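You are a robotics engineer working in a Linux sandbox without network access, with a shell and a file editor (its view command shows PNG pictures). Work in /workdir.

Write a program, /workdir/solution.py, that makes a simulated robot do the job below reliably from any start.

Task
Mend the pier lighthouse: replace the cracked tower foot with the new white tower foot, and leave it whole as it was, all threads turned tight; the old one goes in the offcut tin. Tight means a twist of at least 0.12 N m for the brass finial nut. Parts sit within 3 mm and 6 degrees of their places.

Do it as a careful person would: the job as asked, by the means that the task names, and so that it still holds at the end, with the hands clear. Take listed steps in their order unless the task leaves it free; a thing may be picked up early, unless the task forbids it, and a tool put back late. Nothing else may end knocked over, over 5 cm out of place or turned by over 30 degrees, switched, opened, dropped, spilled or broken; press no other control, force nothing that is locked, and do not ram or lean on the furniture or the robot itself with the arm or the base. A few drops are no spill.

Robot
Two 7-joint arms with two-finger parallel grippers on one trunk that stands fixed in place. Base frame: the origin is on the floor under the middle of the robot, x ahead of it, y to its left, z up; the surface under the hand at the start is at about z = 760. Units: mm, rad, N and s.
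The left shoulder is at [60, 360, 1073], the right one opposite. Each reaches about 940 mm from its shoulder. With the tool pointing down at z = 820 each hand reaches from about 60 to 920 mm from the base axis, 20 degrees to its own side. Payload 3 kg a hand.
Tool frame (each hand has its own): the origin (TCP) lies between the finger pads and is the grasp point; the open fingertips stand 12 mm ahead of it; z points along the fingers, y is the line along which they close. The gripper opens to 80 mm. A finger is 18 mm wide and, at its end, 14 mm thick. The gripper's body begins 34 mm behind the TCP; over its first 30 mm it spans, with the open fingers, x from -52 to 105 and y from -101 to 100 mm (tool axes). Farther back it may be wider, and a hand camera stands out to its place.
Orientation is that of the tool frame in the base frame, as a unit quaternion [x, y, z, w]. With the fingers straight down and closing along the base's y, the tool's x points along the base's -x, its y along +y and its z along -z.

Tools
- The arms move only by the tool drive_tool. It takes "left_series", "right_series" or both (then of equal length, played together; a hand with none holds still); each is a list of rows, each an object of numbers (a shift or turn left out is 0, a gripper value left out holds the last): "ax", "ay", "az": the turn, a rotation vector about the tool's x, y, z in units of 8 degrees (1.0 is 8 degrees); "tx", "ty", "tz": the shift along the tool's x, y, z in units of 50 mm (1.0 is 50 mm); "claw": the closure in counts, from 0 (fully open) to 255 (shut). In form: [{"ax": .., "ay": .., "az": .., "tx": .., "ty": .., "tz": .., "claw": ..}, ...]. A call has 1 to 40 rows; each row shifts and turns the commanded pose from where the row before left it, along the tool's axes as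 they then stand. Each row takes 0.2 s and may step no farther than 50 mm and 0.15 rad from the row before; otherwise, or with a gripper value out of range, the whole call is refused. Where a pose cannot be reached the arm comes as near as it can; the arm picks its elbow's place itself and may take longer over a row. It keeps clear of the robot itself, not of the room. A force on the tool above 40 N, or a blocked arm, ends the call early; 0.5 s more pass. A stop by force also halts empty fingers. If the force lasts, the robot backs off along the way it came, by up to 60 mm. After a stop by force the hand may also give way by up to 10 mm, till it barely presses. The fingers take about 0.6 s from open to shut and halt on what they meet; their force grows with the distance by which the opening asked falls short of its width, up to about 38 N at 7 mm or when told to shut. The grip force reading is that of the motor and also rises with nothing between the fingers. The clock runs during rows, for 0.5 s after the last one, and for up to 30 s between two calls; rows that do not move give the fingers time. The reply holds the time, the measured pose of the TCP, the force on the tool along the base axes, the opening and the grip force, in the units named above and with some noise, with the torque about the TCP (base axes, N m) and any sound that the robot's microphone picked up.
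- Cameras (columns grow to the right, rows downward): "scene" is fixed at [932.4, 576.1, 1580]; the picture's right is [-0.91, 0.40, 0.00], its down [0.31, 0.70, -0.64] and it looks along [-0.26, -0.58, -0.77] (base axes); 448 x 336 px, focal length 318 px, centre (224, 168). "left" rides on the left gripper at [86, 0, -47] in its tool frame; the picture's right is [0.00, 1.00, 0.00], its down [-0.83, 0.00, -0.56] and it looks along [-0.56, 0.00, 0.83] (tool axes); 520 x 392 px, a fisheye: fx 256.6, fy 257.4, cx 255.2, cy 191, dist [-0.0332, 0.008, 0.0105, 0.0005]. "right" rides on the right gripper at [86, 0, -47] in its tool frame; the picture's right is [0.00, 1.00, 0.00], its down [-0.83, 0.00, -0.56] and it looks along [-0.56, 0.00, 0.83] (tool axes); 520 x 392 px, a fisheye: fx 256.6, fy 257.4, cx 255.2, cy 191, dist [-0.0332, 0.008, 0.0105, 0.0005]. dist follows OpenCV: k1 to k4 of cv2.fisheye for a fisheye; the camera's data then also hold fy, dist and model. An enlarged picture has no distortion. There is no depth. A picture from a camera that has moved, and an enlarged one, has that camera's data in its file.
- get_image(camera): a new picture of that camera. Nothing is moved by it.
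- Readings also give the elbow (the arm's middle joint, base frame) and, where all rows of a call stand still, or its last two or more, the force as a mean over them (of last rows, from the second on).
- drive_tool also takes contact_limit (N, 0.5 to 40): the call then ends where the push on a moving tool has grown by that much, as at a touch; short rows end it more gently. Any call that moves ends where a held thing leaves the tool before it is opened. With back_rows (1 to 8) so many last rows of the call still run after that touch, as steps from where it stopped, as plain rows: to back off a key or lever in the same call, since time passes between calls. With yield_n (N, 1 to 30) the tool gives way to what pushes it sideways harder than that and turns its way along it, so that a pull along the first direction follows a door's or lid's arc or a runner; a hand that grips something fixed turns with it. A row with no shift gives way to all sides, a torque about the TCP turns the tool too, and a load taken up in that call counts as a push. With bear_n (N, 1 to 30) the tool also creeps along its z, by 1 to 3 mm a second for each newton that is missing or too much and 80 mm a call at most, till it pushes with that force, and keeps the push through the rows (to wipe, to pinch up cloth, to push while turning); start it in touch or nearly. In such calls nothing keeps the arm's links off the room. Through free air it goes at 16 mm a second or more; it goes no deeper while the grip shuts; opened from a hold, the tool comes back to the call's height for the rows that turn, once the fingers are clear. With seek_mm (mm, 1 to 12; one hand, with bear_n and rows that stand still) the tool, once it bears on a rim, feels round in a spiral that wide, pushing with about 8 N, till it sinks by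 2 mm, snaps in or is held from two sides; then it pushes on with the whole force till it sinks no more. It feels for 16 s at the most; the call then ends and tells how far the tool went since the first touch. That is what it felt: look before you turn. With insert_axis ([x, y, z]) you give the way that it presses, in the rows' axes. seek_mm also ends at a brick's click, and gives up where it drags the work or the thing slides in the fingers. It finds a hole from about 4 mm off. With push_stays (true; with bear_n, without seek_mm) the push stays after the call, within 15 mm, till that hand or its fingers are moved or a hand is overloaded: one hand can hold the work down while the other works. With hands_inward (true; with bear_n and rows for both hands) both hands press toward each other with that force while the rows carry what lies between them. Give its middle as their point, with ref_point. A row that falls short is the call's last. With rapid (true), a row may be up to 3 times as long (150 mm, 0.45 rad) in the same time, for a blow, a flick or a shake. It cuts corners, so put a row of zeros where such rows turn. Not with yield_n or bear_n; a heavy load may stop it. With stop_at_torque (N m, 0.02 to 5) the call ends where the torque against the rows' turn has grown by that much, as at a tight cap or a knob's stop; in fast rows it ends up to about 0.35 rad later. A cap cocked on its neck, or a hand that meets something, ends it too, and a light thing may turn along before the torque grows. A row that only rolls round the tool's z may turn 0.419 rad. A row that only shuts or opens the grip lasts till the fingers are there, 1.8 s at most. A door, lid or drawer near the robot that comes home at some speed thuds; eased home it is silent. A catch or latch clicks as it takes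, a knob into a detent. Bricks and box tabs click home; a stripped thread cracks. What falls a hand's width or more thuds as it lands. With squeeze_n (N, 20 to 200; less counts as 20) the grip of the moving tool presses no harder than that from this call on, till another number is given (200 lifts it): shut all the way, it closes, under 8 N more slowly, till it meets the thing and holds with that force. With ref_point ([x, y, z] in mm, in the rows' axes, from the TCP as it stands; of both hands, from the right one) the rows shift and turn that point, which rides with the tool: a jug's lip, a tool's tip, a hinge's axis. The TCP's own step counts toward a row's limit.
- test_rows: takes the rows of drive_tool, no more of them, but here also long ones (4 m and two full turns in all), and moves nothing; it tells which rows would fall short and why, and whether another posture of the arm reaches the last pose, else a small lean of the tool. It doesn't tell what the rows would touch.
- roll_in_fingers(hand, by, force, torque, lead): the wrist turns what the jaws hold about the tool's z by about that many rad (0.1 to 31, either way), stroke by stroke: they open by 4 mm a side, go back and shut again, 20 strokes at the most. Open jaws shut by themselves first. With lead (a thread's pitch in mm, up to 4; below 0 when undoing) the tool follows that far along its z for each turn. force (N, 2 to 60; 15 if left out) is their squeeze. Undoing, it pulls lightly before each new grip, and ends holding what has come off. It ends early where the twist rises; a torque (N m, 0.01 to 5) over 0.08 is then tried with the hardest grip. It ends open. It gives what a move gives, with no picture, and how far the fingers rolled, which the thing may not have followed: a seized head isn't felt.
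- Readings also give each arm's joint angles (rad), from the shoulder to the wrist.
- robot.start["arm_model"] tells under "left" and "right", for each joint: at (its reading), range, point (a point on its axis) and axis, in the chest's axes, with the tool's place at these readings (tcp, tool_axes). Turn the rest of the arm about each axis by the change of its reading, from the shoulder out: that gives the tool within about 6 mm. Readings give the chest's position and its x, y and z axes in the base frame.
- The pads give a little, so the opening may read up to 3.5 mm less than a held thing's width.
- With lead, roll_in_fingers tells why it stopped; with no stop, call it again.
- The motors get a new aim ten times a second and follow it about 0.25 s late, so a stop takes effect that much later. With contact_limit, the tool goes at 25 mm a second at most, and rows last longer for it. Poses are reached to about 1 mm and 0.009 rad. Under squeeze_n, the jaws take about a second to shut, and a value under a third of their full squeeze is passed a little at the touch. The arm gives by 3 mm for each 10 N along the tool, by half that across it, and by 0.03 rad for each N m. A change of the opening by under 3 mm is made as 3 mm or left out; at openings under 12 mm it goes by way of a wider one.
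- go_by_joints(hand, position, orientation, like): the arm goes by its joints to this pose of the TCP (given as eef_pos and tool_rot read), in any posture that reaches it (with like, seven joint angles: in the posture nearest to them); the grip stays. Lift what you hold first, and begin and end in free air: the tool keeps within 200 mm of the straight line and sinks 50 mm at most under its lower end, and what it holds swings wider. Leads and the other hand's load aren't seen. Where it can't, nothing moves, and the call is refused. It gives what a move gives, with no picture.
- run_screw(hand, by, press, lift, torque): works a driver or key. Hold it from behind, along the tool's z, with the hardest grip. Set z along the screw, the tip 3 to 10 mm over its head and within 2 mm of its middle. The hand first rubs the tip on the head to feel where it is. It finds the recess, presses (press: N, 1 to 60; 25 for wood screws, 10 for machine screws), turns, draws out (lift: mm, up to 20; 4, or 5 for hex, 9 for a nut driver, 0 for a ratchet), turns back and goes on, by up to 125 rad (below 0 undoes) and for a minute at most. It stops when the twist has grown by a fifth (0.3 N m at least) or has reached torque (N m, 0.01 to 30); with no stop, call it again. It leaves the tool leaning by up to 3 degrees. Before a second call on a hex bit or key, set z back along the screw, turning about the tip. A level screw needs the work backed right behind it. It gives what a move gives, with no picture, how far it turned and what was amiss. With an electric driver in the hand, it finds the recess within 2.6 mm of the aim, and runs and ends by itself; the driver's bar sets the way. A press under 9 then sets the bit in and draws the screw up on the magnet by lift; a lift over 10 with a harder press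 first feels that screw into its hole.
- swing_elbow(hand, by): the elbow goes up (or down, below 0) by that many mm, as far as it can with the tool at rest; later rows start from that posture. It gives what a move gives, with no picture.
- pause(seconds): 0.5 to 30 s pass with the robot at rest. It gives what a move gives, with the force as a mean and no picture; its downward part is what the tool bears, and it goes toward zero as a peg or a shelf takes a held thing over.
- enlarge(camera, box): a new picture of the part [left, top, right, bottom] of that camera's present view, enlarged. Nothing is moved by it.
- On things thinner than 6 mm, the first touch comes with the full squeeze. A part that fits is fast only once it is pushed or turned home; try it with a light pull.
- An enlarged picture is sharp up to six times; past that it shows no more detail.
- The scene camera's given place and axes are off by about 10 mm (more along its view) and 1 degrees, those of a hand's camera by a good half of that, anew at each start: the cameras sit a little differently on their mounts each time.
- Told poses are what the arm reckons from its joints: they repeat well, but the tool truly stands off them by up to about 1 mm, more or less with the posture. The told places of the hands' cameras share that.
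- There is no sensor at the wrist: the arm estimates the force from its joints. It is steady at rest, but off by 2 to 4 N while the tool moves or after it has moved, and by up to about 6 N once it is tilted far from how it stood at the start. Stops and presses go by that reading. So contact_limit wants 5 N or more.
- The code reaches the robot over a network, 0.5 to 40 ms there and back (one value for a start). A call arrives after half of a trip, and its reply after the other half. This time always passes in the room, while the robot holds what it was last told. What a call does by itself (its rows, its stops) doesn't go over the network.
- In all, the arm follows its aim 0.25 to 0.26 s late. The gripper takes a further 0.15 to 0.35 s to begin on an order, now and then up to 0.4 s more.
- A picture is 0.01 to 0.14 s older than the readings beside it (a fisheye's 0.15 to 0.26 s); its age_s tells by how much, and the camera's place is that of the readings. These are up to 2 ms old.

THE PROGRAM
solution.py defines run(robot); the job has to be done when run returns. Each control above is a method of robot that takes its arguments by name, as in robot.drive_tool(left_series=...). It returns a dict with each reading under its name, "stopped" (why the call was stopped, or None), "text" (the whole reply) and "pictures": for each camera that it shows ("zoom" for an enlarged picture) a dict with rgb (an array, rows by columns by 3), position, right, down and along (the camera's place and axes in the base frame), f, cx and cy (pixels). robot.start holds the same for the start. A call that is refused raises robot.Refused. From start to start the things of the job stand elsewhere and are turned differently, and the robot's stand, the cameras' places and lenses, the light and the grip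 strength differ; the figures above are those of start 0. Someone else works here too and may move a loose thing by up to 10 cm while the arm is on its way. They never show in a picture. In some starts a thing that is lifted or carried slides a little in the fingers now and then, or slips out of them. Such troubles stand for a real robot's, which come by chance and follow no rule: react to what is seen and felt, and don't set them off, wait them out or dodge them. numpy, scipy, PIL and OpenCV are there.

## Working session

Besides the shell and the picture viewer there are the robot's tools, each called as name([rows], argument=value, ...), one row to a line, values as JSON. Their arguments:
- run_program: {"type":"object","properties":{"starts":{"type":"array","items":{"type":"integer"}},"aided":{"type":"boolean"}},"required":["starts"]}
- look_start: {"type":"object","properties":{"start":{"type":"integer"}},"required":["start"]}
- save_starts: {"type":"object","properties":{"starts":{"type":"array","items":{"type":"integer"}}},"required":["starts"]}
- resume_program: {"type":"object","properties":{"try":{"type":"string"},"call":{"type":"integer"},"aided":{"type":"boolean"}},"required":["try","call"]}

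Start 0 reads:
time: 0.0
left_eef_pos: [648.2, 189.3, 1097.4]
left_tool_rot: [0.0, 1.0, 0.0, 0.0]
left_ft_force: [0.0, 0.0, 0.0]
left_ft_torque: [0.0, 0.0, 0.0]
left_finger_gap: 80.2
left_grasp_force: 0.1
left_joint angles: [0.206, 0.18, 0.082, 1.77, -0.016, 1.194, 0.293]
left_elbow: [193.1, 325.1, 1369.0]
right_eef_pos: [562.6, -312.9, 1087.5]
right_tool_rot: [0.0, 1.0, 0.0, 0.0]
right_ft_force: [0.0, 0.0, 0.0]
right_ft_torque: [0.0, 0.0, 0.0]
right_finger_gap: 80.2
right_grasp_force: 0.1
right_joint angles: [0.031, -0.14, 0.061, 2.187, 0.009, 1.094, 0.086]
right_elbow: [96.9, -353.9, 1396.8]
chest position: [-0.0, -0.0, 1072.8]
chest axes: [[1.0, 0.0, 0.0], [0.0, 1.0, 0.0], [0.0, 0.0, 1.0]]
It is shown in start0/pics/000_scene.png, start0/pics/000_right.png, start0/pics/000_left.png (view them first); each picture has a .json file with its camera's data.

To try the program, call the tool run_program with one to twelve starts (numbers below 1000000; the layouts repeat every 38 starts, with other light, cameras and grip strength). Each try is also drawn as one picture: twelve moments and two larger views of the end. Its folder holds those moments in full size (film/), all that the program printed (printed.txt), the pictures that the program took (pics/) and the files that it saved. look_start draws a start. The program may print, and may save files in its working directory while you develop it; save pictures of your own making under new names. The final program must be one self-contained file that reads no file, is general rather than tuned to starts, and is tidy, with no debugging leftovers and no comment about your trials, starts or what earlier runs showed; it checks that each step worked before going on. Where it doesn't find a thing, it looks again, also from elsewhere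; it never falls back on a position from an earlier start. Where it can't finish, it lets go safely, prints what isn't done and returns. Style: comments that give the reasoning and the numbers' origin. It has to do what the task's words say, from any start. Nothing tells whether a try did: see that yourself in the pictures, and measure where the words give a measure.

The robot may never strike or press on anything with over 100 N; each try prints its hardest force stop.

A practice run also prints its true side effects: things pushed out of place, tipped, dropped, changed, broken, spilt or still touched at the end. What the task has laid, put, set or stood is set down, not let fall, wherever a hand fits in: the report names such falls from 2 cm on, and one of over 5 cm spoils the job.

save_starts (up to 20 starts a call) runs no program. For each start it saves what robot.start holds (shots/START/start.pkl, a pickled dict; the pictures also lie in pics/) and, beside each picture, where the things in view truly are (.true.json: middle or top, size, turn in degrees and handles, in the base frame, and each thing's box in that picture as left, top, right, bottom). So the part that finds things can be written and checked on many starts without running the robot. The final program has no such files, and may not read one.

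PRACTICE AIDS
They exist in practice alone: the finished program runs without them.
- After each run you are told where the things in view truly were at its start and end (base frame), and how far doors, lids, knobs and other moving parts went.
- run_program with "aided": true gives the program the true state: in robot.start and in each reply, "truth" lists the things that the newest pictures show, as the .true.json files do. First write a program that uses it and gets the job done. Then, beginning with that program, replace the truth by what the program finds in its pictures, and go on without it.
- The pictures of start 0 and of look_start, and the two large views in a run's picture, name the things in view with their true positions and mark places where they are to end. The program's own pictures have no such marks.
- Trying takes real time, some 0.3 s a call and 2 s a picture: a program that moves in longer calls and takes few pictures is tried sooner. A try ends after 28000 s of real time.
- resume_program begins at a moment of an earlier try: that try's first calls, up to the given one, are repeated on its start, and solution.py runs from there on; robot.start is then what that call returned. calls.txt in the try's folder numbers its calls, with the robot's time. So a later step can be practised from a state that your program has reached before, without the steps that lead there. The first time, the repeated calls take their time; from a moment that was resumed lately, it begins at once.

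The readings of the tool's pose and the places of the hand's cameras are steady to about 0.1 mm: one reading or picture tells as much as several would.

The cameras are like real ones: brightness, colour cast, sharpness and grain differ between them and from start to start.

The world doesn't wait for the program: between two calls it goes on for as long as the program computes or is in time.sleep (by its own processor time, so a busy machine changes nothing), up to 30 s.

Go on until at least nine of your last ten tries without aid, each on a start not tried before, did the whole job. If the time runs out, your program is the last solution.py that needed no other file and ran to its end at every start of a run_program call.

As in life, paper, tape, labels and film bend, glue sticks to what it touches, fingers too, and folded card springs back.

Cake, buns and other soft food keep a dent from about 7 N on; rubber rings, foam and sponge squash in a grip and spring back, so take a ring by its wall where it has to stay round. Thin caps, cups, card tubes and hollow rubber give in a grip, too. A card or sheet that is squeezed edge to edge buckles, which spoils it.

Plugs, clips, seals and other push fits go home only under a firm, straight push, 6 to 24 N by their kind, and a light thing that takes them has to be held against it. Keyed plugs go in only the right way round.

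```bash
cd /workdir; ls -laR . | head -60; cat start0/pics/*.json; nproc; free -g; python3 -c "import cv2, scipy, numpy; print(cv2.__version__, scipy.__version__, numpy.__version__)"
```

```text
.:
total 16
drwxr-xr-x  4 agent agent 4096 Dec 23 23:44 .
drwxr-xr-x 22 root  root  4096 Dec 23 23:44 ..
drwxr-xr-x  2 agent agent 4096 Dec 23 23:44 pics
drwxr-xr-x  3 agent agent 4096 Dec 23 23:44 start0

./pics:
total 8
drwxr-xr-x 2 agent agent 4096 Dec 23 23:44 .
drwxr-xr-x 4 agent agent 4096 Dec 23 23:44 ..

./start0:
total 12
drwxr-xr-x 3 agent agent 4096 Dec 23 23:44 .
drwxr-xr-x 4 agent agent 4096 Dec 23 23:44 ..
drwxr-xr-x 2 agent agent 4096 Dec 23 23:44 pics

./start0/pics:
total 916
drwxr-xr-x 2 agent agent   4096 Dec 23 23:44 .
drwxr-xr-x 3 agent agent   4096 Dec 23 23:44 ..
-rw-r--r-- 1 agent agent    270 Jan  1  1970 000_left.json
-rw-r--r-- 1 agent agent 313148 Jan  1  1970 000_left.png
-rw-r--r-- 1 agent agent    271 Jan  1  1970 000_right.json
-rw-r--r-- 1 agent agent 321066 Jan  1  1970 000_right.png
-rw-r--r-- 1 agent agent    195 Jan  1  1970 000_scene.json
-rw-r--r-- 1 agent agent 277298 Jan  1  1970 000_scene.png
{"position": [562.0, 188.4, 1144.8], "right": [-0.0015, 1.0, -0.0015], "down": [0.8262, 0.0021, 0.5633], "along": [0.5633, -0.0004, -0.8262], "f": 256.6, "cx": 255.2, "cy": 191.0, "fy": 257.4, "dist": [-0.0332, 0.008, 0.0105, 0.0005], "model": "fisheye", "age_s": 0.189}{"position": [476.1, -312.1, 1134.8], "right": [-0.0018, 1.0, -0.0017], "down": [0.8255, 0.0025, 0.5645], "along": [0.5645, -0.0003, -0.8255], "f": 256.6, "cx": 255.2, "cy": 191.0, "fy": 257.4, "dist": [-0.0332, 0.008, 0.0105, 0.0005], "model": "fisheye", "age_s": 0.223}{"position": [932.4, 576.1, 1580.0], "right": [-0.9146, 0.4043, 0.0], "down": [0.3112, 0.704, -0.6383], "along": [-0.2581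, -0.5839, -0.7697], "f": 317.7, "cx": 224.0, "cy": 168.0, "age_s": 0.089}2
               total        used        free      shared  buff/cache   available
Mem:               3           0           3           0           0           3
Swap:              0           0           0
4.12.0 1.16.1 2.3.5
```

View /workdir/start0/pics/000_scene.png

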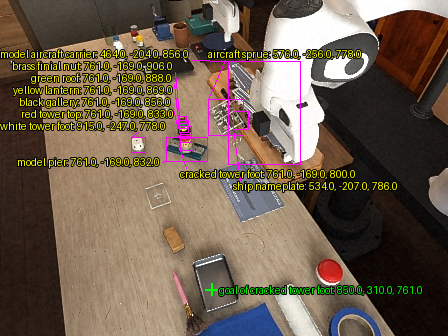

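View /workdir/start0/pics/000_right.png

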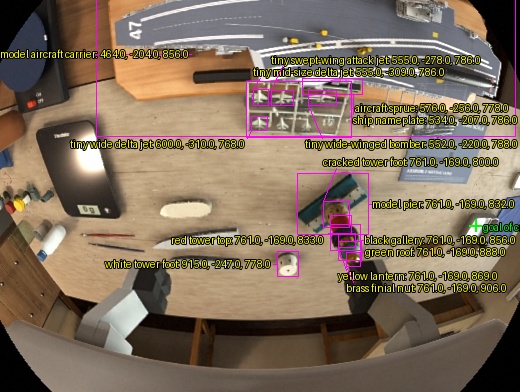

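View /workdir/start0/pics/000_left.png

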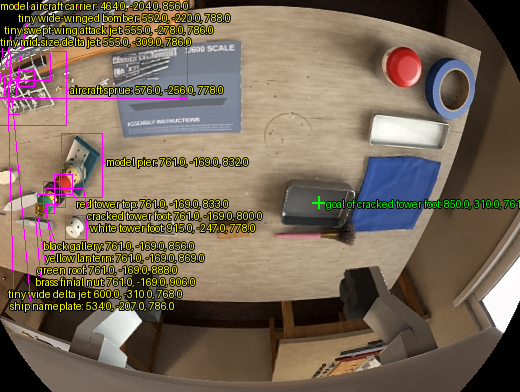

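save_starts(starts=[0,1,2,3,4,5,6,7,8,9,10,11,12,13,14,15,16,17,18,19])

```text
shots/0: start.pkl, pics/000_scene.true.json, pics/000_right.true.json, pics/000_left.true.json
shots/1: start.pkl, pics/000_scene.true.json, pics/000_right.true.json, pics/000_left.true.json
shots/2: start.pkl, pics/000_scene.true.json, pics/000_right.true.json, pics/000_left.true.json
shots/3: start.pkl, pics/000_scene.true.json, pics/000_right.true.json, pics/000_left.true.json
shots/4: start.pkl, pics/000_scene.true.json, pics/000_right.true.json, pics/000_left.true.json
shots/5: start.pkl, pics/000_scene.true.json, pics/000_right.true.json, pics/000_left.true.json
shots/6: start.pkl, pics/000_scene.true.json, pics/000_right.true.json, pics/000_left.true.json
shots/7: start.pkl, pics/000_scene.true.json, pics/000_right.true.json, pics/000_left.true.json
shots/8: start.pkl, pics/000_scene.true.json, pics/000_right.true.json, pics/000_left.true.json
shots/9: start.pkl, pics/000_scene.true.json, pics/000_right.true.json, pics/000_left.true.json
shots/10: start.pkl, pics/000_scene.true.json, pics/000_right.true.json, pics/000_left.true.json
shots/11: start.pkl, pics/000_scene.true.json, pics/000_right.true.json, pics/000_left.true.json
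shots/12: start.pkl, pics/000_scene.true.json, pics/000_right.true.json, pics/000_left.true.json
shots/13: start.pkl, pics/000_scene.true.json, pics/000_right.true.json, pics/000_left.true.json
shots/14: start.pkl, pics/000_scene.true.json, pics/000_right.true.json, pics/000_left.true.json
shots/15: start.pkl, pics/000_scene.true.json, pics/000_right.true.json, pics/000_left.true.json
shots/16: start.pkl, pics/000_scene.true.json, pics/000_right.true.json, pics/000_left.true.json
shots/17: start.pkl, pics/000_scene.true.json, pics/000_right.true.json, pics/000_left.true.json
shots/18: start.pkl, pics/000_scene.true.json, pics/000_right.true.json, pics/000_left.true.json
shots/19: start.pkl, pics/000_scene.true.json, pics/000_right.true.json, pics/000_left.true.json
```

save_starts(starts=[20,21,22,23,24,25,26,27,28,29,30,31,32,33,34,35,36,37,38,39])

```text
shots/20: start.pkl, pics/000_scene.true.json, pics/000_right.true.json, pics/000_left.true.json
shots/21: start.pkl, pics/000_scene.true.json, pics/000_right.true.json, pics/000_left.true.json
shots/22: start.pkl, pics/000_scene.true.json, pics/000_right.true.json, pics/000_left.true.json
shots/23: start.pkl, pics/000_scene.true.json, pics/000_right.true.json, pics/000_left.true.json
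shots/24: start.pkl, pics/000_scene.true.json, pics/000_right.true.json, pics/000_left.true.json
shots/25: start.pkl, pics/000_scene.true.json, pics/000_right.true.json, pics/000_left.true.json
shots/26: start.pkl, pics/000_scene.true.json, pics/000_right.true.json, pics/000_left.true.json
shots/27: start.pkl, pics/000_scene.true.json, pics/000_right.true.json, pics/000_left.true.json
shots/28: start.pkl, pics/000_scene.true.json, pics/000_right.true.json, pics/000_left.true.json
shots/29: start.pkl, pics/000_scene.true.json, pics/000_right.true.json, pics/000_left.true.json
shots/30: start.pkl, pics/000_scene.true.json, pics/000_right.true.json, pics/000_left.true.json
shots/31: start.pkl, pics/000_scene.true.json, pics/000_right.true.json, pics/000_left.true.json
shots/32: start.pkl, pics/000_scene.true.json, pics/000_right.true.json, pics/000_left.true.json
shots/33: start.pkl, pics/000_scene.true.json, pics/000_right.true.json, pics/000_left.true.json
shots/34: start.pkl, pics/000_scene.true.json, pics/000_right.true.json, pics/000_left.true.json
shots/35: start.pkl, pics/000_scene.true.json, pics/000_right.true.json, pics/000_left.true.json
shots/36: start.pkl, pics/000_scene.true.json, pics/000_right.true.json, pics/000_left.true.json
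shots/37: start.pkl, pics/000_scene.true.json, pics/000_right.true.json, pics/000_left.true.json
shots/38: start.pkl, pics/000_scene.true.json, pics/000_right.true.json, pics/000_left.true.json
shots/39: start.pkl, pics/000_scene.true.json, pics/000_right.true.json, pics/000_left.true.json
```

```bash
cd /workdir; ls shots/0 shots/0/pics; cat shots/0/pics/000_scene.true.json; echo; cat shots/0/pics/000_right.true.json; python3 -c "
import pickle
s=pickle.load(open('shots/0/start.pkl','rb'))
for k,v in s.items():
    if k!='pictures': print(k,':',v)
for k,v in s['pictures'].items():
    print(k,{a:(b if a!='rgb' else b.shape) for a,b in v.items()})
"
```

```text
shots/0:
pics
start.pkl

shots/0/pics:
000_left.json
000_left.png
000_left.true.json
000_right.json
000_right.png
000_right.true.json
000_scene.json
000_scene.png
000_scene.true.json
{"time_s": 0.0, "things": [{"name": "model pier", "centre": [761.0, -169.0, 832.0], "size": [130.0, 64.0, 145.0], "yaw": 135.0, "tilt": 0, "foot_top_z": [760.0, 905.0], "box": [166, 137, 207, 161]}, {"name": "white tower foot", "centre": [915.0, -247.0, 778.0], "size": [44.0, 44.0, 36.0], "yaw": 110.0, "tilt": 0, "foot_top_z": [760.0, 796.0], "box": [131, 137, 145, 152]}, {"name": "red tower top", "centre": [761.0, -169.0, 833.0], "size": [37.0, 37.0, 30.0], "yaw": 135.0, "tilt": 0, "foot_top_z": [818.0, 848.0], "box": [180, 134, 191, 142]}, {"name": "black gallery", "centre": [761.0, -169.0, 856.0], "size": [46.0, 46.0, 16.0], "yaw": 135.0, "tilt": 0, "foot_top_z": [848.0, 863.0], "box": [177, 126, 191, 136]}, {"name": "yellow lantern", "centre": [761.0, -169.0, 869.0], "size": [26.0, 26.0, 24.0], "yaw": 135.0, "tilt": 0, "foot_top_z": [857.0, 881.0], "box": [179, 126, 188, 132]}, {"name": "green roof", "centre": [761.0, -169.0, 888.0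], "size": [34.0, 34.0, 15.0], "yaw": 135.0, "tilt": 0, "foot_top_z": [881.0, 896.0], "box": [178, 120, 188, 128]}, {"name": "brass finial nut", "centre": [761.0, -169.0, 906.0], "size": [20.0, 20.0, 20.0], "yaw": 135.0, "tilt": 0, "foot_top_z": [896.0, 916.0], "box": [179, 116, 186, 123]}, {"name": "cracked tower foot", "centre": [761.0, -169.0, 800.0], "size": [44.0, 44.0, 36.0], "yaw": 135.0, "tilt": 0, "foot_top_z": [782.0, 818.0], "box": [180, 138, 193, 150]}, {"name": "offcut tin", "top": [850.0, 310.0, 761.0], "size": [110.0, 72.0], "yaw": 90.0}, {"name": "tiny mid-size delta jet", "centre": [555.0, -309.0, 786.0], "size": [22.0, 23.0, 10.0], "yaw": 90.0, "tilt": 1, "foot_top_z": [781.0, 791.0]}, {"name": "tiny swept-wing attack jet", "centre": [555.0, -278.0, 786.0], "size": [30.0, 24.0, 10.0], "yaw": 89.0, "tilt": 1, "foot_top_z": [781.0, 791.0]}, {"name": "tiny wide-winged bomber", "centre": [552.0, -220.0, 788.0], "size": [39.0, 20.0, 9.0], "yaw": 90.0, "tilt": 1, "foot_top_z": [784.0, 793.0]}, {"name": "aircraft sprue", "centre": [576.0, -256.0, 778.0], "size": [147.0, 92.0, 37.0], "yaw": 90.0, "tilt": 1, "foot_top_z": [759.0, 798.0], "box": [208, 99, 243, 135]}, {"name": "model aircraft carrier", "centre": [464.0, -204.0, 856.0], "size": [563.0, 175.0, 144.0], "yaw": 90.0, "tilt": 0, "foot_top_z": [784.0, 928.0], "box": [228, 61, 300, 164]}, {"name": "tiny wide delta jet", "centre": [600.0, -310.0, 768.0], "size": [25.0, 23.0, 10.0], "yaw": 90.0, "tilt": 1, "foot_top_z": [763.0, 773.0]}, {"name": "ship nameplate", "centre": [534.0, -207.0, 786.0], "size": [85.0, 19.0, 12.0], "yaw": 90.0, "tilt": 0, "foot_top_z": [780.0, 792.0], "box": [233, 111, 248, 129]}]}
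{"time_s": 0.0, "things": [{"name": "model pier", "centre": [761.0, -169.0, 832.0], "size": [130.0, 64.0, 145.0], "yaw": 135.0, "tilt": 0, "foot_top_z": [760.0, 905.0], "box": [297, 173, 368, 234]}, {"name": "white tower foot", "centre": [915.0, -247.0, 778.0], "size": [44.0, 44.0, 36.0], "yaw": 110.0, "tilt": 0, "foot_top_z": [760.0, 796.0], "box": [277, 251, 298, 276]}, {"name": "red tower top", "centre": [761.0, -169.0, 833.0], "size": [37.0, 37.0, 30.0], "yaw": 135.0, "tilt": 0, "foot_top_z": [818.0, 848.0], "box": [330, 215, 351, 233]}, {"name": "black gallery", "centre": [761.0, -169.0, 856.0], "size": [46.0, 46.0, 16.0], "yaw": 135.0, "tilt": 0, "foot_top_z": [848.0, 863.0], "box": [330, 224, 360, 250]}, {"name": "yellow lantern", "centre": [761.0, -169.0, 869.0], "size": [26.0, 26.0, 24.0], "yaw": 135.0, "tilt": 0, "foot_top_z": [857.0, 881.0], "box": [338, 233, 355, 247]}, {"name": "green roof", "centre": [761.0, -169.0, 888.0], "size": [34.0, 34.0, 15.0], "yaw": 135.0, "tilt": 0, "foot_top_z": [881.0, 896.0], "box": [338, 241, 361, 260]}, {"name": "brass finial nut", "centre": [761.0, -169.0, 906.0], "size": [20.0, 20.0, 20.0], "yaw": 135.0, "tilt": 0, "foot_top_z": [896.0, 916.0], "box": [346, 252, 360, 266]}, {"name": "cracked tower foot", "centre": [761.0, -169.0, 800.0], "size": [44.0, 44.0, 36.0], "yaw": 135.0, "tilt": 0, "foot_top_z": [782.0, 818.0], "box": [323, 201, 349, 227]}, {"name": "offcut tin", "top": [850.0, 310.0, 761.0], "size": [110.0, 72.0], "yaw": 90.0}, {"name": "tiny mid-size delta jet", "centre": [555.0, -309.0, 786.0], "size": [22.0, 23.0, 10.0], "yaw": 90.0, "tilt": 1, "foot_top_z": [781.0, 791.0], "box": [253, 89, 268, 105]}, {"name": "tiny swept-wing attack jet", "centre": [555.0, -278.0, 786.0], "size": [30.0, 24.0, 10.0], "yaw": 89.0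, "tilt": 1, "foot_top_z": [781.0, 791.0], "box": [271, 90, 293, 105]}, {"name": "tiny wide-winged bomber", "centre": [552.0, -220.0, 788.0], "size": [39.0, 20.0, 9.0], "yaw": 90.0, "tilt": 1, "foot_top_z": [784.0, 793.0], "box": [308, 90, 336, 105]}, {"name": "aircraft sprue", "centre": [576.0, -256.0, 778.0], "size": [147.0, 92.0, 37.0], "yaw": 90.0, "tilt": 1, "foot_top_z": [759.0, 798.0], "box": [246, 81, 351, 137]}, {"name": "model aircraft carrier", "centre": [464.0, -204.0, 856.0], "size": [563.0, 175.0, 144.0], "yaw": 90.0, "tilt": 0, "foot_top_z": [784.0, 928.0], "box": [96, -28, 515, 136]}, {"name": "tiny wide delta jet", "centre": [600.0, -310.0, 768.0], "size": [25.0, 23.0, 10.0], "yaw": 90.0, "tilt": 1, "foot_top_z": [763.0, 773.0], "box": [251, 116, 267, 130]}, {"name": "ship nameplate", "centre": [534.0, -207.0, 786.0], "size": [85.0, 19.0, 12.0], "yaw": 90.0, "tilt": 0, "foot_top_z": [780.0, 792.0], "box": [302, 78, 362, 94]}]}stopped : None
text : time: 0.0
left_eef_pos: [648.2, 189.3, 1097.4]
left_tool_rot: [0.0, 1.0, 0.0, 0.0]
left_ft_force: [0.0, 0.0, 0.0]
left_ft_torque: [0.0, 0.0, 0.0]
left_finger_gap: 80.2
left_grasp_force: 0.1
left_joint angles: [0.206, 0.18, 0.082, 1.77, -0.016, 1.194, 0.293]
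left_elbow: [193.1, 325.1, 1369.0]
right_eef_pos: [562.6, -312.9, 1087.5]
right_tool_rot: [0.0, 1.0, 0.0, 0.0]
right_ft_force: [0.0, 0.0, 0.0]
right_ft_torque: [0.0, 0.0, 0.0]
right_finger_gap: 80.2
right_grasp_force: 0.1
right_joint angles: [0.031, -0.14, 0.061, 2.187, 0.009, 1.094, 0.086]
right_elbow: [96.9, -353.9, 1396.8]
chest position: [-0.0, -0.0, 1072.8]
chest axes: [[1.0, 0.0, 0.0], [0.0, 1.0, 0.0], [0.0, 0.0, 1.0]]
time : 0.0
left_eef_pos : [648.2, 189.3, 1097.4]
left_tool_rot : [0.0, 1.0, 0.0, 0.0]
left_ft_force : [0.0, 0.0, 0.0]
left_ft_torque : [0.0, 0.0, 0.0]
left_finger_gap : 80.2
left_grasp_force : 0.1
left_joint angles : [0.206, 0.18, 0.082, 1.77, -0.016, 1.194, 0.293]
left_elbow : [193.1, 325.1, 1369.0]
right_eef_pos : [562.6, -312.9, 1087.5]
right_tool_rot : [0.0, 1.0, 0.0, 0.0]
right_ft_force : [0.0, 0.0, 0.0]
right_ft_torque : [0.0, 0.0, 0.0]
right_finger_gap : 80.2
right_grasp_force : 0.1
right_joint angles : [0.031, -0.14, 0.061, 2.187, 0.009, 1.094, 0.086]
right_elbow : [96.9, -353.9, 1396.8]
chest position : [-0.0, -0.0, 1072.8]
chest axes : [[1.0, 0.0, 0.0], [0.0, 1.0, 0.0], [0.0, 0.0, 1.0]]
arm_model : {'left': {'at': [0.20647, 0.17925, 0.08151, 1.76976, -0.01536, 1.19398, 0.29269], 'range': [[-2.86234, 2.86234], [-1.72788, 1.72788], [-2.86234, 2.86234], [0.10472, 3.03687], [-2.86234, 2.86234], [-0.57596, 3.12414], [-3.64774, 2.07694]], 'point': [[60.0, 360.0, 0.0], [60.0, 360.0, 0.0], [115.1, 348.5, 310.9], [192.9, 325.3, 296.3], [564.2, 214.8, 231.4], [564.2, 214.8, 231.4], [648.4, 189.4, 124.4]], 'axis': [[0.0, 0.0, -1.0], [0.205, 0.9788, 0.0], [-0.1745, 0.0365, -0.984], [0.2828, 0.9591, -0.0145], [-0.8901, 0.2681, 0.3686], [0.2883, 0.9576, -0.0003], [0.0007, 0.0001, 1.0]], 'slides': [False, False, False, False, False, False, False], 'tcp':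 [648.3, 189.4, 24.4], 'tool_axes': [[-1.0, -0.0003, 0.0007], [-0.0003, 1.0, -0.0001], [-0.0007, -0.0001, -1.0]]}, 'right': {'at': [0.03089, -0.14032, 0.06056, 2.1876, 0.00942, 1.09362, 0.0857], 'range': [[-2.86234, 2.86234], [-1.72788, 1.72788], [-2.86234, 2.86234], [0.10472, 3.03687], [-2.86234, 2.86234], [-0.57596, 3.12414], [-3.64774, 2.07694]], 'point': [[60.0, -360.0, 0.0], [60.0, -360.0, 0.0], [15.8, -361.4, 312.9], [97.2, -353.9, 324.4], [474.7, -320.4, 221.5], [474.7, -320.4, 221.5], [562.5, -312.8, 114.5]], 'axis': [[0.0, 0.0, 1.0], [-0.0308, 0.9995, 0.0], [-0.1397, -0.0043, 0.9902], [-0.0907, 0.9958, -0.0085], [0.8852, 0.0767, -0.4589], [-0.0864, 0.9963, -0.0002], [0.0004, -0.0001, -1.0]], 'slides': [False, False, False, False, False, False, False], 'tcp': [562.5, -312.8, 14.5], 'tool_axes': [[-1.0, -0.0008, -0.0004], [-0.0008, 1.0, -0.0001], [0.0004, -0.0001, -1.0]]}}
scene {'position': array([ 932.4,  576.1, 1580. ]), 'right': array([-0.9146,  0.4043,  0.    ]), 'down': array([ 0.3112,  0.704 , -0.6383]), 'along': array([-0.2581, -0.5839, -0.7697]), 'f': 317.7, 'cx': 224.0, 'cy': 168.0, 'age_s': 0.089, 'rgb': (336, 448, 3)}
right {'position': array([ 476.1, -312.1, 1134.8]), 'right': array([-0.0018,  1.    , -0.0017]), 'down': array([0.8255, 0.0025, 0.5645]), 'along': array([ 5.645e-01, -3.000e-04, -8.255e-01]), 'f': 256.6, 'cx': 255.2, 'cy': 191.0, 'fy': 257.4, 'dist': array([-0.0332,  0.008 ,  0.0105,  0.0005]), 'model': 'fisheye', 'age_s': 0.223, 'rgb': (392, 520, 3)}
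left {'position': array([ 562. ,  188.4, 1144.8]), 'right': array([-0.0015,  1.    , -0.0015]), 'down': array([0.8262, 0.0021, 0.5633]), 'along': array([ 5.633e-01, -4.000e-04, -8.262e-01]), 'f': 256.6, 'cx': 255.2, 'cy': 191.0, 'fy': 257.4, 'dist': array([-0.0332,  0.008 ,  0.0105,  0.0005]), 'model': 'fisheye', 'age_s': 0.189, 'rgb': (392, 520, 3)}
```

```bash
cd /workdir; cat > tab.py <<'E'
import pickle, json, glob
import numpy as np
for i in range(40):
    s=pickle.load(open(f'shots/{i}/start.pkl','rb'))
    T={}
    for f in glob.glob(f'shots/{i}/pics/*.true.json'):
        for t in json.load(open(f))['things']: T[t['name']]=t
    def g(n):
        t=T.get(n)
        if not t: return None
        return (*[int(x) for x in t.get('centre',t.get('top'))],int(t['yaw']))
    print(i,'pier',g('model pier'),'new',g('white tower foot'),'tin',g('offcut tin'),'car',g('model aircraft carrier'),'spr',g('aircraft sprue'),'L',s['left_eef_pos'],'R',s['right_eef_pos'])
    print('     ',[ (n.split()[0],int(T[n]['yaw']),T[n]['size']) for n in T if any(k in n for k in ['tower','gallery','lantern','roof','nut','pier','tin'] ) and 'tiny' not in n])
E
python3 tab.py
```

```text
0 pier (761, -169, 832, 135) new (915, -247, 778, 110) tin (850, 310, 761, 90) car (464, -204, 856, 90) spr (576, -256, 778, 90) L [648.2, 189.3, 1097.4] R [562.6, -312.9, 1087.5]
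      [('model', 135, [130.0, 64.0, 145.0]), ('white', 110, [44.0, 44.0, 36.0]), ('red', 135, [37.0, 37.0, 30.0]), ('black', 135, [46.0, 46.0, 16.0]), ('yellow', 135, [26.0, 26.0, 24.0]), ('green', 135, [34.0, 34.0, 15.0]), ('brass', 135, [20.0, 20.0, 20.0]), ('cracked', 135, [44.0, 44.0, 36.0]), ('offcut', 90, [110.0, 72.0])]
1 pier (693, -62, 832, -87) new (595, 4, 778, -55) tin (650, -560, 774, -96) car None spr None L [420.2, 575.8, 1091.0] R [482.3, -373.2, 1087.0]
      [('model', -87, [130.0, 64.0, 145.0]), ('white', -55, [44.0, 44.0, 36.0]), ('red', -87, [37.0, 37.0, 30.0]), ('black', -87, [46.0, 46.0, 16.0]), ('yellow', -87, [26.0, 26.0, 24.0]), ('green', -87, [34.0, 34.0, 15.0]), ('brass', -87, [20.0, 20.0, 20.0]), ('cracked', -87, [44.0, 44.0, 36.0]), ('offcut', -96, [130.0, 90.0, 28.0]), ('dusting', -87, [173.0, 31.0, 31.0])]
2 pier (436, -154, 832, -92) new (509, -12, 778, -89) tin (600, -560, 761, -90) car None spr None L [408.7, -37.4, 1082.0] R [384.6, -393.7, 1132.3]
      [('model', -92, [130.0, 64.0, 145.0]), ('white', -89, [44.0, 44.0, 36.0]), ('red', -92, [37.0, 37.0, 30.0]), ('black', -92, [46.0, 46.0, 16.0]), ('yellow', -92, [26.0, 26.0, 24.0]), ('green', -92, [34.0, 34.0, 15.0]), ('brass', -92, [20.0, 20.0, 20.0]), ('cracked', -92, [44.0, 44.0, 36.0]), ('offcut', -90, [110.0, 72.0]), ('dusting', -87, [173.0, 31.0, 31.0])]
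3 pier (473, -147, 832, -67) new (561, -113, 778, -100) tin (600, -660, 761, -90) car None spr None L [516.5, -21.4, 1066.9] R [383.2, -451.3, 1104.7]
      [('model', -67, [130.0, 64.0, 145.0]), ('white', -100, [44.0, 44.0, 36.0]), ('red', -67, [37.0, 37.0, 30.0]), ('black', -67, [46.0, 46.0, 16.0]), ('yellow', -67, [26.0, 26.0, 24.0]), ('green', -67, [34.0, 34.0, 15.0]), ('brass', -67, [20.0, 20.0, 20.0]), ('cracked', -67, [44.0, 44.0, 36.0]), ('offcut', -90, [110.0, 72.0]), ('dusting', -87, [173.0, 31.0, 31.0])]
4 pier (587, -53, 832, -62) new (507, 56, 778, -70) tin (600, -560, 774, -96) car None spr None L [571.0, 104.3, 1085.9] R [554.2, -392.5, 1127.0]
      [('model', -62, [130.0, 64.0, 145.0]), ('white', -70, [44.0, 44.0, 36.0]), ('red', -62, [37.0, 37.0, 30.0]), ('black', -62, [46.0, 46.0, 16.0]), ('yellow', -62, [26.0, 26.0, 24.0]), ('green', -62, [34.0, 34.0, 15.0]), ('brass', -62, [20.0, 20.0, 20.0]), ('cracked', -62, [44.0, 44.0, 36.0]), ('offcut', -96, [130.0, 90.0, 28.0])]
5 pier (410, -58, 832, -126) new (521, 49, 778, -103) tin (600, -560, 774, -96) car None spr None L [406.7, 56.6, 1103.5] R [364.7, -363.7, 1096.8]
      [('model', -126, [130.0, 64.0, 145.0]), ('white', -103, [44.0, 44.0, 36.0]), ('red', -126, [37.0, 37.0, 30.0]), ('black', -126, [46.0, 46.0, 16.0]), ('yellow', -126, [26.0, 26.0, 24.0]), ('green', -126, [34.0, 34.0, 15.0]), ('brass', -126, [20.0, 20.0, 20.0]), ('cracked', -126, [44.0, 44.0, 36.0]), ('offcut', -96, [130.0, 90.0, 28.0]), ('dusting', -87, [173.0, 31.0, 31.0])]
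6 pier (698, -73, 832, -101) new (653, 57, 778, -85) tin (700, -560, 774, -96) car None spr None L [524.9, 97.0, 1105.8] R [518.4, -422.3, 1124.3]
      [('model', -101, [130.0, 64.0, 145.0]), ('white', -85, [44.0, 44.0, 36.0]), ('red', -101, [37.0, 37.0, 30.0]), ('black', -101, [46.0, 46.0, 16.0]), ('yellow', -101, [26.0, 26.0, 24.0]), ('green', -101, [34.0, 34.0, 15.0]), ('brass', -101, [20.0, 20.0, 20.0]), ('cracked', -101, [44.0, 44.0, 36.0]), ('offcut', -96, [130.0, 90.0, 28.0]), ('dusting', -87, [173.0, 31.0, 31.0])]
7 pier (440, -113, 832, -79) new (498, 31, 778, -86) tin (600, -560, 761, -90) car None spr None L [522.2, 31.6, 1165.8] R [413.9, -394.0, 1172.0]
      [('model', -79, [130.0, 64.0, 145.0]), ('white', -86, [44.0, 44.0, 36.0]), ('red', -79, [37.0, 37.0, 30.0]), ('black', -79, [46.0, 46.0, 16.0]), ('yellow', -79, [26.0, 26.0, 24.0]), ('green', -79, [34.0, 34.0, 15.0]), ('brass', -79, [20.0, 20.0, 20.0]), ('cracked', -79, [44.0, 44.0, 36.0]), ('offcut', -90, [110.0, 72.0])]
8 pier (569, -85, 832, -128) new (653, -5, 778, -109) tin (700, -560, 761, -90) car None spr None L [540.3, 96.9, 1093.0] R [435.3, -349.4, 1144.4]
      [('model', -128, [130.0, 64.0, 145.0]), ('white', -109, [44.0, 44.0, 36.0]), ('red', -128, [37.0, 37.0, 30.0]), ('black', -128, [46.0, 46.0, 16.0]), ('yellow', -128, [26.0, 26.0, 24.0]), ('green', -128, [34.0, 34.0, 15.0]), ('brass', -128, [20.0, 20.0, 20.0]), ('cracked', -128, [44.0, 44.0, 36.0]), ('offcut', -90, [110.0, 72.0])]
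9 pier (613, -117, 832, -13) new (497, -12, 778, -66) tin (600, -560, 761, -90) car None spr None L [409.2, 32.1, 1073.4] R [362.5, -368.8, 1123.9]
      [('model', -13, [130.0, 64.0, 145.0]), ('white', -66, [44.0, 44.0, 36.0]), ('red', -13, [37.0, 37.0, 30.0]), ('black', -13, [46.0, 46.0, 16.0]), ('yellow', -13, [26.0, 26.0, 24.0]), ('green', -13, [34.0, 34.0, 15.0]), ('brass', -13, [20.0, 20.0, 20.0]), ('cracked', -13, [44.0, 44.0, 36.0]), ('offcut', -90, [110.0, 72.0])]
10 pier (393, -199, 832, -141) new (532, -65, 778, -101) tin (600, -560, 774, -96) car None spr None L [566.2, -6.0, 1164.0] R [438.1, -524.9, 1102.6]
      [('model', -141, [130.0, 64.0, 145.0]), ('white', -101, [44.0, 44.0, 36.0]), ('red', -141, [37.0, 37.0, 30.0]), ('black', -141, [46.0, 46.0, 16.0]), ('yellow', -141, [26.0, 26.0, 24.0]), ('green', -141, [34.0, 34.0, 15.0]), ('brass', -141, [20.0, 20.0, 20.0]), ('cracked', -141, [44.0, 44.0, 36.0]), ('offcut', -96, [130.0, 90.0, 28.0]), ('dusting', -87, [173.0, 31.0, 31.0])]
11 pier (617, -77, 832, -91) new (568, 62, 778, -86) tin (650, -560, 774, -96) car None spr None L [656.1, 127.6, 1130.9] R [521.9, -408.5, 1089.6]
      [('model', -91, [130.0, 64.0, 145.0]), ('white', -86, [44.0, 44.0, 36.0]), ('red', -91, [37.0, 37.0, 30.0]), ('black', -91, [46.0, 46.0, 16.0]), ('yellow', -91, [26.0, 26.0, 24.0]), ('green', -91, [34.0, 34.0, 15.0]), ('brass', -91, [20.0, 20.0, 20.0]), ('cracked', -91, [44.0, 44.0, 36.0]), ('offcut', -96, [130.0, 90.0, 28.0]), ('dusting', -87, [173.0, 31.0, 31.0])]
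12 pier (437, -134, 832, -143) new (507, -55, 778, -101) tin (600, -610, 774, -96) car None spr None L [600.3, 19.1, 1099.5] R [432.7, -533.5, 1113.0]
      [('model', -143, [130.0, 64.0, 145.0]), ('white', -101, [44.0, 44.0, 36.0]), ('red', -143, [37.0, 37.0, 30.0]), ('black', -143, [46.0, 46.0, 16.0]), ('yellow', -143, [26.0, 26.0, 24.0]), ('green', -143, [34.0, 34.0, 15.0]), ('brass', -143, [20.0, 20.0, 20.0]), ('cracked', -143, [44.0, 44.0, 36.0]), ('offcut', -96, [130.0, 90.0, 28.0]), ('dusting', -87, [173.0, 31.0, 31.0])]
13 pier (479, -100, 832, -105) new (555, 43, 778, -68) tin (600, -560, 774, -96) car None spr None L [484.2, 33.0, 1155.4] R [449.1, -469.9, 1115.8]
      [('model', -105, [130.0, 64.0, 145.0]), ('white', -68, [44.0, 44.0, 36.0]), ('red', -105, [37.0, 37.0, 30.0]), ('black', -105, [46.0, 46.0, 16.0]), ('yellow', -105, [26.0, 26.0, 24.0]), ('green', -105, [34.0, 34.0, 15.0]), ('brass', -105, [20.0, 20.0, 20.0]), ('cracked', -105, [44.0, 44.0, 36.0]), ('offcut', -96, [130.0, 90.0, 28.0]), ('dusting', -87, [173.0, 31.0, 31.0])]
14 pier (410, -158, 832, -123) new (497, -48, 778, -92) tin (600, -560, 774, -96) car None spr None L [406.7, -55.3, 1084.5] R [389.4, -547.2, 1068.2]
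      [('model', -123, [130.0, 64.0, 145.0]), ('white', -92, [44.0, 44.0, 36.0]), ('red', -123, [37.0, 37.0, 30.0]), ('black', -123, [46.0, 46.0, 16.0]), ('yellow', -123, [26.0, 26.0, 24.0]), ('green', -123, [34.0, 34.0, 15.0]), ('brass', -123, [20.0, 20.0, 20.0]), ('cracked', -123, [44.0, 44.0, 36.0]), ('offcut', -96, [130.0, 90.0, 28.0]), ('dusting', -87, [173.0, 31.0, 31.0])]
15 pier (457, -146, 832, -92) new (511, 24, 778, -77) tin (600, -560, 774, -96) car None spr None L [600.1, -4.2, 1130.1] R [493.6, -469.1, 1133.1]
      [('model', -92, [130.0, 64.0, 145.0]), ('white', -77, [44.0, 44.0, 36.0]), ('red', -92, [37.0, 37.0, 30.0]), ('black', -92, [46.0, 46.0, 16.0]), ('yellow', -92, [26.0, 26.0, 24.0]), ('green', -92, [34.0, 34.0, 15.0]), ('brass', -92, [20.0, 20.0, 20.0]), ('cracked', -92, [44.0, 44.0, 36.0]), ('offcut', -96, [130.0, 90.0, 28.0]), ('dusting', -87, [173.0, 31.0, 31.0])]
16 pier (442, 52, 832, -126) new (542, 31, 778, -105) tin (650, -560, 761, -90) car None spr None L [491.0, 198.9, 1173.4] R [604.9, -276.4, 1133.9]
      [('model', -126, [130.0, 64.0, 145.0]), ('white', -105, [44.0, 44.0, 36.0]), ('red', -126, [37.0, 37.0, 30.0]), ('black', -126, [46.0, 46.0, 16.0]), ('yellow', -126, [26.0, 26.0, 24.0]), ('green', -126, [34.0, 34.0, 15.0]), ('brass', -126, [20.0, 20.0, 20.0]), ('cracked', -126, [44.0, 44.0, 36.0]), ('offcut', -90, [110.0, 72.0])]
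17 pier (787, -186, 832, 145) new (925, -277, 778, 105) tin (850, 310, 761, 90) car (465, -204, 856, 90) spr None L [672.2, 174.5, 1095.5] R [432.5, -312.7, 1077.8]
      [('model', 145, [130.0, 64.0, 145.0]), ('white', 105, [44.0, 44.0, 36.0]), ('red', 145, [37.0, 37.0, 30.0]), ('black', 145, [46.0, 46.0, 16.0]), ('yellow', 145, [26.0, 26.0, 24.0]), ('green', 145, [34.0, 34.0, 15.0]), ('brass', 145, [20.0, 20.0, 20.0]), ('cracked', 145, [44.0, 44.0, 36.0]), ('offcut', 90, [110.0, 72.0])]
18 pier (641, -89, 832, -105) new (603, 8, 778, -79) tin (700, -560, 774, -96) car None spr None L [516.5, 97.5, 1106.3] R [554.6, -375.8, 1115.3]
      [('model', -105, [130.0, 64.0, 145.0]), ('white', -79, [44.0, 44.0, 36.0]), ('red', -105, [37.0, 37.0, 30.0]), ('black', -105, [46.0, 46.0, 16.0]), ('yellow', -105, [26.0, 26.0, 24.0]), ('green', -105, [34.0, 34.0, 15.0]), ('brass', -105, [20.0, 20.0, 20.0]), ('cracked', -105, [44.0, 44.0, 36.0]), ('offcut', -96, [130.0, 90.0, 28.0]), ('dusting', -87, [173.0, 31.0, 31.0])]
19 pier (473, -31, 832, -75) new (540, 4, 778, -88) tin (600, -560, 774, -96) car None spr None L [407.4, 51.4, 1100.0] R [561.2, -336.5, 1097.7]
      [('model', -75, [130.0, 64.0, 145.0]), ('white', -88, [44.0, 44.0, 36.0]), ('red', -75, [37.0, 37.0, 30.0]), ('black', -75, [46.0, 46.0, 16.0]), ('yellow', -75, [26.0, 26.0, 24.0]), ('green', -75, [34.0, 34.0, 15.0]), ('brass', -75, [20.0, 20.0, 20.0]), ('cracked', -75, [44.0, 44.0, 36.0]), ('offcut', -96, [130.0, 90.0, 28.0])]
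20 pier (700, -59, 832, -72) new (598, 53, 778, -79) tin (650, -560, 774, -96) car None spr None L [598.0, 101.6, 1156.9] R [553.0, -386.9, 1122.9]
      [('model', -72, [130.0, 64.0, 145.0]), ('white', -79, [44.0, 44.0, 36.0]), ('red', -72, [37.0, 37.0, 30.0]), ('black', -72, [46.0, 46.0, 16.0]), ('yellow', -72, [26.0, 26.0, 24.0]), ('green', -72, [34.0, 34.0, 15.0]), ('brass', -72, [20.0, 20.0, 20.0]), ('cracked', -72, [44.0, 44.0, 36.0]), ('offcut', -96, [130.0, 90.0, 28.0]), ('dusting', -87, [173.0, 31.0, 31.0])]
21 pier (416, -113, 832, -128) new (528, -112, 778, -106) tin (600, -610, 761, -90) car None spr None L [547.4, -4.8, 1095.3] R [442.2, -426.7, 1113.3]
      [('model', -128, [130.0, 64.0, 145.0]), ('white', -106, [44.0, 44.0, 36.0]), ('red', -128, [37.0, 37.0, 30.0]), ('black', -128, [46.0, 46.0, 16.0]), ('yellow', -128, [26.0, 26.0, 24.0]), ('green', -128, [34.0, 34.0, 15.0]), ('brass', -128, [20.0, 20.0, 20.0]), ('cracked', -128, [44.0, 44.0, 36.0]), ('offcut', -90, [110.0, 72.0]), ('dusting', -87, [173.0, 31.0, 31.0])]
22 pier (541, -105, 832, -57) new (574, -31, 778, -97) tin (650, -610, 761, -90) car None spr None L [598.9, 23.8, 1162.4] R [471.0, -429.4, 1149.9]
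      [('model', -57, [130.0, 64.0, 145.0]), ('white', -97, [44.0, 44.0, 36.0]), ('red', -57, [37.0, 37.0, 30.0]), ('black', -57, [46.0, 46.0, 16.0]), ('yellow', -57, [26.0, 26.0, 24.0]), ('green', -57, [34.0, 34.0, 15.0]), ('brass', -57, [20.0, 20.0, 20.0]), ('cracked', -57, [44.0, 44.0, 36.0]), ('offcut', -90, [110.0, 72.0]), ('dusting', -87, [173.0, 31.0, 31.0])]
23 pier (474, -55, 832, -49) new (523, 52, 778, -78) tin (600, -560, 761, -90) car None spr None L [531.3, 104.7, 1149.7] R [420.1, -314.2, 1125.6]
      [('model', -49, [130.0, 64.0, 145.0]), ('white', -78, [44.0, 44.0, 36.0]), ('red', -49, [37.0, 37.0, 30.0]), ('black', -49, [46.0, 46.0, 16.0]), ('yellow', -49, [26.0, 26.0, 24.0]), ('green', -49, [34.0, 34.0, 15.0]), ('brass', -49, [20.0, 20.0, 20.0]), ('cracked', -49, [44.0, 44.0, 36.0]), ('offcut', -90, [110.0, 72.0])]
24 pier (613, -81, 832, -33) new (628, 22, 778, -71) tin (700, -560, 774, -96) car None spr None L [428.2, 561.7, 1127.3] R [573.0, -388.6, 1137.4]
      [('model', -33, [130.0, 64.0, 145.0]), ('white', -71, [44.0, 44.0, 36.0]), ('red', -33, [37.0, 37.0, 30.0]), ('black', -33, [46.0, 46.0, 16.0]), ('yellow', -33, [26.0, 26.0, 24.0]), ('green', -33, [34.0, 34.0, 15.0]), ('brass', -33, [20.0, 20.0, 20.0]), ('cracked', -33, [44.0, 44.0, 36.0]), ('offcut', -96, [130.0, 90.0, 28.0]), ('dusting', -87, [173.0, 31.0, 31.0])]
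25 pier (432, -187, 832, -128) new (581, -99, 778, -116) tin (650, -610, 761, -90) car None spr None L [332.4, -45.6, 1167.4] R [328.4, -484.0, 1167.8]
      [('model', -128, [130.0, 64.0, 145.0]), ('white', -116, [44.0, 44.0, 36.0]), ('red', -128, [37.0, 37.0, 30.0]), ('black', -128, [46.0, 46.0, 16.0]), ('yellow', -128, [26.0, 26.0, 24.0]), ('green', -128, [34.0, 34.0, 15.0]), ('brass', -128, [20.0, 20.0, 20.0]), ('cracked', -128, [44.0, 44.0, 36.0]), ('offcut', -90, [110.0, 72.0])]
26 pier (663, -142, 832, -48) new (534, -14, 778, -83) tin (600, -610, 774, -96) car None spr None L [564.7, 20.0, 1105.9] R [478.4, -380.3, 1098.8]
      [('model', -48, [130.0, 64.0, 145.0]), ('white', -83, [44.0, 44.0, 36.0]), ('red', -48, [37.0, 37.0, 30.0]), ('black', -48, [46.0, 46.0, 16.0]), ('yellow', -48, [26.0, 26.0, 24.0]), ('green', -48, [34.0, 34.0, 15.0]), ('brass', -48, [20.0, 20.0, 20.0]), ('cracked', -48, [44.0, 44.0, 36.0]), ('offcut', -96, [130.0, 90.0, 28.0])]
27 pier (362, -174, 832, -157) new (535, -57, 778, -113) tin (600, -660, 774, -96) car None spr None L [331.8, -52.7, 1126.7] R [396.6, -463.7, 1097.3]
      [('model', -157, [130.0, 64.0, 145.0]), ('white', -113, [44.0, 44.0, 36.0]), ('red', -157, [37.0, 37.0, 30.0]), ('black', -157, [46.0, 46.0, 16.0]), ('yellow', -157, [26.0, 26.0, 24.0]), ('green', -157, [34.0, 34.0, 15.0]), ('brass', -157, [20.0, 20.0, 20.0]), ('cracked', -157, [44.0, 44.0, 36.0]), ('offcut', -96, [130.0, 90.0, 28.0]), ('dusting', -87, [173.0, 31.0, 31.0])]
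28 pier (475, -74, 832, -42) new (546, 17, 778, -71) tin (600, -610, 761, -90) car None spr None L [565.5, -4.9, 1066.5] R [472.2, -368.9, 1112.2]
      [('model', -42, [130.0, 64.0, 145.0]), ('white', -71, [44.0, 44.0, 36.0]), ('red', -42, [37.0, 37.0, 30.0]), ('black', -42, [46.0, 46.0, 16.0]), ('yellow', -42, [26.0, 26.0, 24.0]), ('green', -42, [34.0, 34.0, 15.0]), ('brass', -42, [20.0, 20.0, 20.0]), ('cracked', -42, [44.0, 44.0, 36.0]), ('offcut', -90, [110.0, 72.0])]
29 pier (497, -17, 832, -121) new (593, -17, 778, -118) tin (700, -560, 761, -90) car None spr None L [552.0, 149.1, 1087.3] R [499.1, -309.5, 1096.0]
      [('model', -121, [130.0, 64.0, 145.0]), ('white', -118, [44.0, 44.0, 36.0]), ('red', -121, [37.0, 37.0, 30.0]), ('black', -121, [46.0, 46.0, 16.0]), ('yellow', -121, [26.0, 26.0, 24.0]), ('green', -121, [34.0, 34.0, 15.0]), ('brass', -121, [20.0, 20.0, 20.0]), ('cracked', -121, [44.0, 44.0, 36.0]), ('offcut', -90, [110.0, 72.0])]
30 pier (473, -74, 832, -89) new (546, 35, 778, -82) tin (600, -560, 774, -96) car None spr None L [407.7, 43.4, 1075.4] R [539.9, -374.9, 1101.4]
      [('model', -89, [130.0, 64.0, 145.0]), ('white', -82, [44.0, 44.0, 36.0]), ('red', -89, [37.0, 37.0, 30.0]), ('black', -89, [46.0, 46.0, 16.0]), ('yellow', -89, [26.0, 26.0, 24.0]), ('green', -89, [34.0, 34.0, 15.0]), ('brass', -89, [20.0, 20.0, 20.0]), ('cracked', -89, [44.0, 44.0, 36.0]), ('offcut', -96, [130.0, 90.0, 28.0]), ('dusting', -87, [173.0, 31.0, 31.0])]
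31 pier (457, -148, 832, -49) new (531, -59, 778, -100) tin (600, -660, 761, -90) car None spr None L [484.7, 23.4, 1147.2] R [364.1, -391.4, 1093.4]
      [('model', -49, [130.0, 64.0, 145.0]), ('white', -100, [44.0, 44.0, 36.0]), ('red', -49, [37.0, 37.0, 30.0]), ('black', -49, [46.0, 46.0, 16.0]), ('yellow', -49, [26.0, 26.0, 24.0]), ('green', -49, [34.0, 34.0, 15.0]), ('brass', -49, [20.0, 20.0, 20.0]), ('cracked', -49, [44.0, 44.0, 36.0]), ('offcut', -90, [110.0, 72.0])]
32 pier (501, -91, 832, -105) new (555, 43, 778, -102) tin (600, -560, 774, -96) car None spr None L [409.3, 32.7, 1069.6] R [439.5, -337.1, 1109.8]
      [('model', -105, [130.0, 64.0, 145.0]), ('white', -102, [44.0, 44.0, 36.0]), ('red', -105, [37.0, 37.0, 30.0]), ('black', -105, [46.0, 46.0, 16.0]), ('yellow', -105, [26.0, 26.0, 24.0]), ('green', -105, [34.0, 34.0, 15.0]), ('brass', -105, [20.0, 20.0, 20.0]), ('cracked', -105, [44.0, 44.0, 36.0]), ('offcut', -96, [130.0, 90.0, 28.0]), ('dusting', -87, [173.0, 31.0, 31.0])]
33 pier (593, -66, 832, -50) new (616, 61, 778, -91) tin (700, -560, 774, -96) car None spr None L [600.3, 45.9, 1161.8] R [590.0, -375.4, 1108.5]
      [('model', -50, [130.0, 64.0, 145.0]), ('white', -91, [44.0, 44.0, 36.0]), ('red', -50, [37.0, 37.0, 30.0]), ('black', -50, [46.0, 46.0, 16.0]), ('yellow', -50, [26.0, 26.0, 24.0]), ('green', -50, [34.0, 34.0, 15.0]), ('brass', -50, [20.0, 20.0, 20.0]), ('cracked', -50, [44.0, 44.0, 36.0]), ('offcut', -96, [130.0, 90.0, 28.0]), ('dusting', -87, [173.0, 31.0, 31.0])]
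34 pier (512, -88, 832, -113) new (624, 21, 778, -98) tin (700, -560, 761, -90) car None spr None L [626.8, 109.9, 1152.9] R [502.7, -362.3, 1137.1]
      [('model', -113, [130.0, 64.0, 145.0]), ('white', -98, [44.0, 44.0, 36.0]), ('red', -113, [37.0, 37.0, 30.0]), ('black', -113, [46.0, 46.0, 16.0]), ('yellow', -113, [26.0, 26.0, 24.0]), ('green', -113, [34.0, 34.0, 15.0]), ('brass', -113, [20.0, 20.0, 20.0]), ('cracked', -113, [44.0, 44.0, 36.0]), ('offcut', -90, [110.0, 72.0]), ('dusting', -87, [173.0, 31.0, 31.0])]
35 pier (383, -166, 832, -120) new (494, -46, 778, -91) tin (600, -660, 761, -90) car None spr None L [477.0, -87.2, 1156.6] R [344.3, -421.9, 1066.7]
      [('model', -120, [130.0, 64.0, 145.0]), ('white', -91, [44.0, 44.0, 36.0]), ('red', -120, [37.0, 37.0, 30.0]), ('black', -120, [46.0, 46.0, 16.0]), ('yellow', -120, [26.0, 26.0, 24.0]), ('green', -120, [34.0, 34.0, 15.0]), ('brass', -120, [20.0, 20.0, 20.0]), ('cracked', -120, [44.0, 44.0, 36.0]), ('offcut', -90, [110.0, 72.0]), ('dusting', -87, [173.0, 31.0, 31.0])]
36 pier (407, -75, 832, -125) new (529, -8, 778, -110) tin (600, -610, 774, -96) car None spr None L [572.4, -26.3, 1087.3] R [491.2, -431.1, 1078.9]
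      [('model', -125, [130.0, 64.0, 145.0]), ('white', -110, [44.0, 44.0, 36.0]), ('red', -125, [37.0, 37.0, 30.0]), ('black', -125, [46.0, 46.0, 16.0]), ('yellow', -125, [26.0, 26.0, 24.0]), ('green', -125, [34.0, 34.0, 15.0]), ('brass', -125, [20.0, 20.0, 20.0]), ('cracked', -125, [44.0, 44.0, 36.0]), ('offcut', -96, [130.0, 90.0, 28.0]), ('dusting', -87, [173.0, 31.0, 31.0])]
37 pier (801, -138, 832, 152) new (947, -214, 778, 113) tin (850, 310, 761, 90) car None spr None L [619.5, 158.9, 1070.6] R [503.1, -285.1, 1165.1]
      [('model', 152, [130.0, 64.0, 145.0]), ('white', 113, [44.0, 44.0, 36.0]), ('red', 152, [37.0, 37.0, 30.0]), ('black', 152, [46.0, 46.0, 16.0]), ('yellow', 152, [26.0, 26.0, 24.0]), ('green', 152, [34.0, 34.0, 15.0]), ('brass', 152, [20.0, 20.0, 20.0]), ('cracked', 152, [44.0, 44.0, 36.0]), ('offcut', 90, [110.0, 72.0])]
38 pier (761, -169, 832, 135) new (915, -247, 778, 110) tin (850, 310, 761, 90) car (464, -204, 856, 90) spr (576, -256, 778, 90) L [647.8, 255.8, 1139.2] R [556.7, -260.3, 1164.9]
      [('model', 135, [130.0, 64.0, 145.0]), ('white', 110, [44.0, 44.0, 36.0]), ('red', 135, [37.0, 37.0, 30.0]), ('black', 135, [46.0, 46.0, 16.0]), ('yellow', 135, [26.0, 26.0, 24.0]), ('green', 135, [34.0, 34.0, 15.0]), ('brass', 135, [20.0, 20.0, 20.0]), ('cracked', 135, [44.0, 44.0, 36.0]), ('offcut', 90, [110.0, 72.0])]
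39 pier (693, -62, 832, -87) new (595, 4, 778, -55) tin (650, -560, 761, -90) car None spr None L [599.8, 113.7, 1168.9] R [458.1, -363.1, 1162.0]
      [('model', -87, [130.0, 64.0, 145.0]), ('white', -55, [44.0, 44.0, 36.0]), ('red', -87, [37.0, 37.0, 30.0]), ('black', -87, [46.0, 46.0, 16.0]), ('yellow', -87, [26.0, 26.0, 24.0]), ('green', -87, [34.0, 34.0, 15.0]), ('brass', -87, [20.0, 20.0, 20.0]), ('cracked', -87, [44.0, 44.0, 36.0]), ('offcut', -90, [110.0, 72.0])]
```

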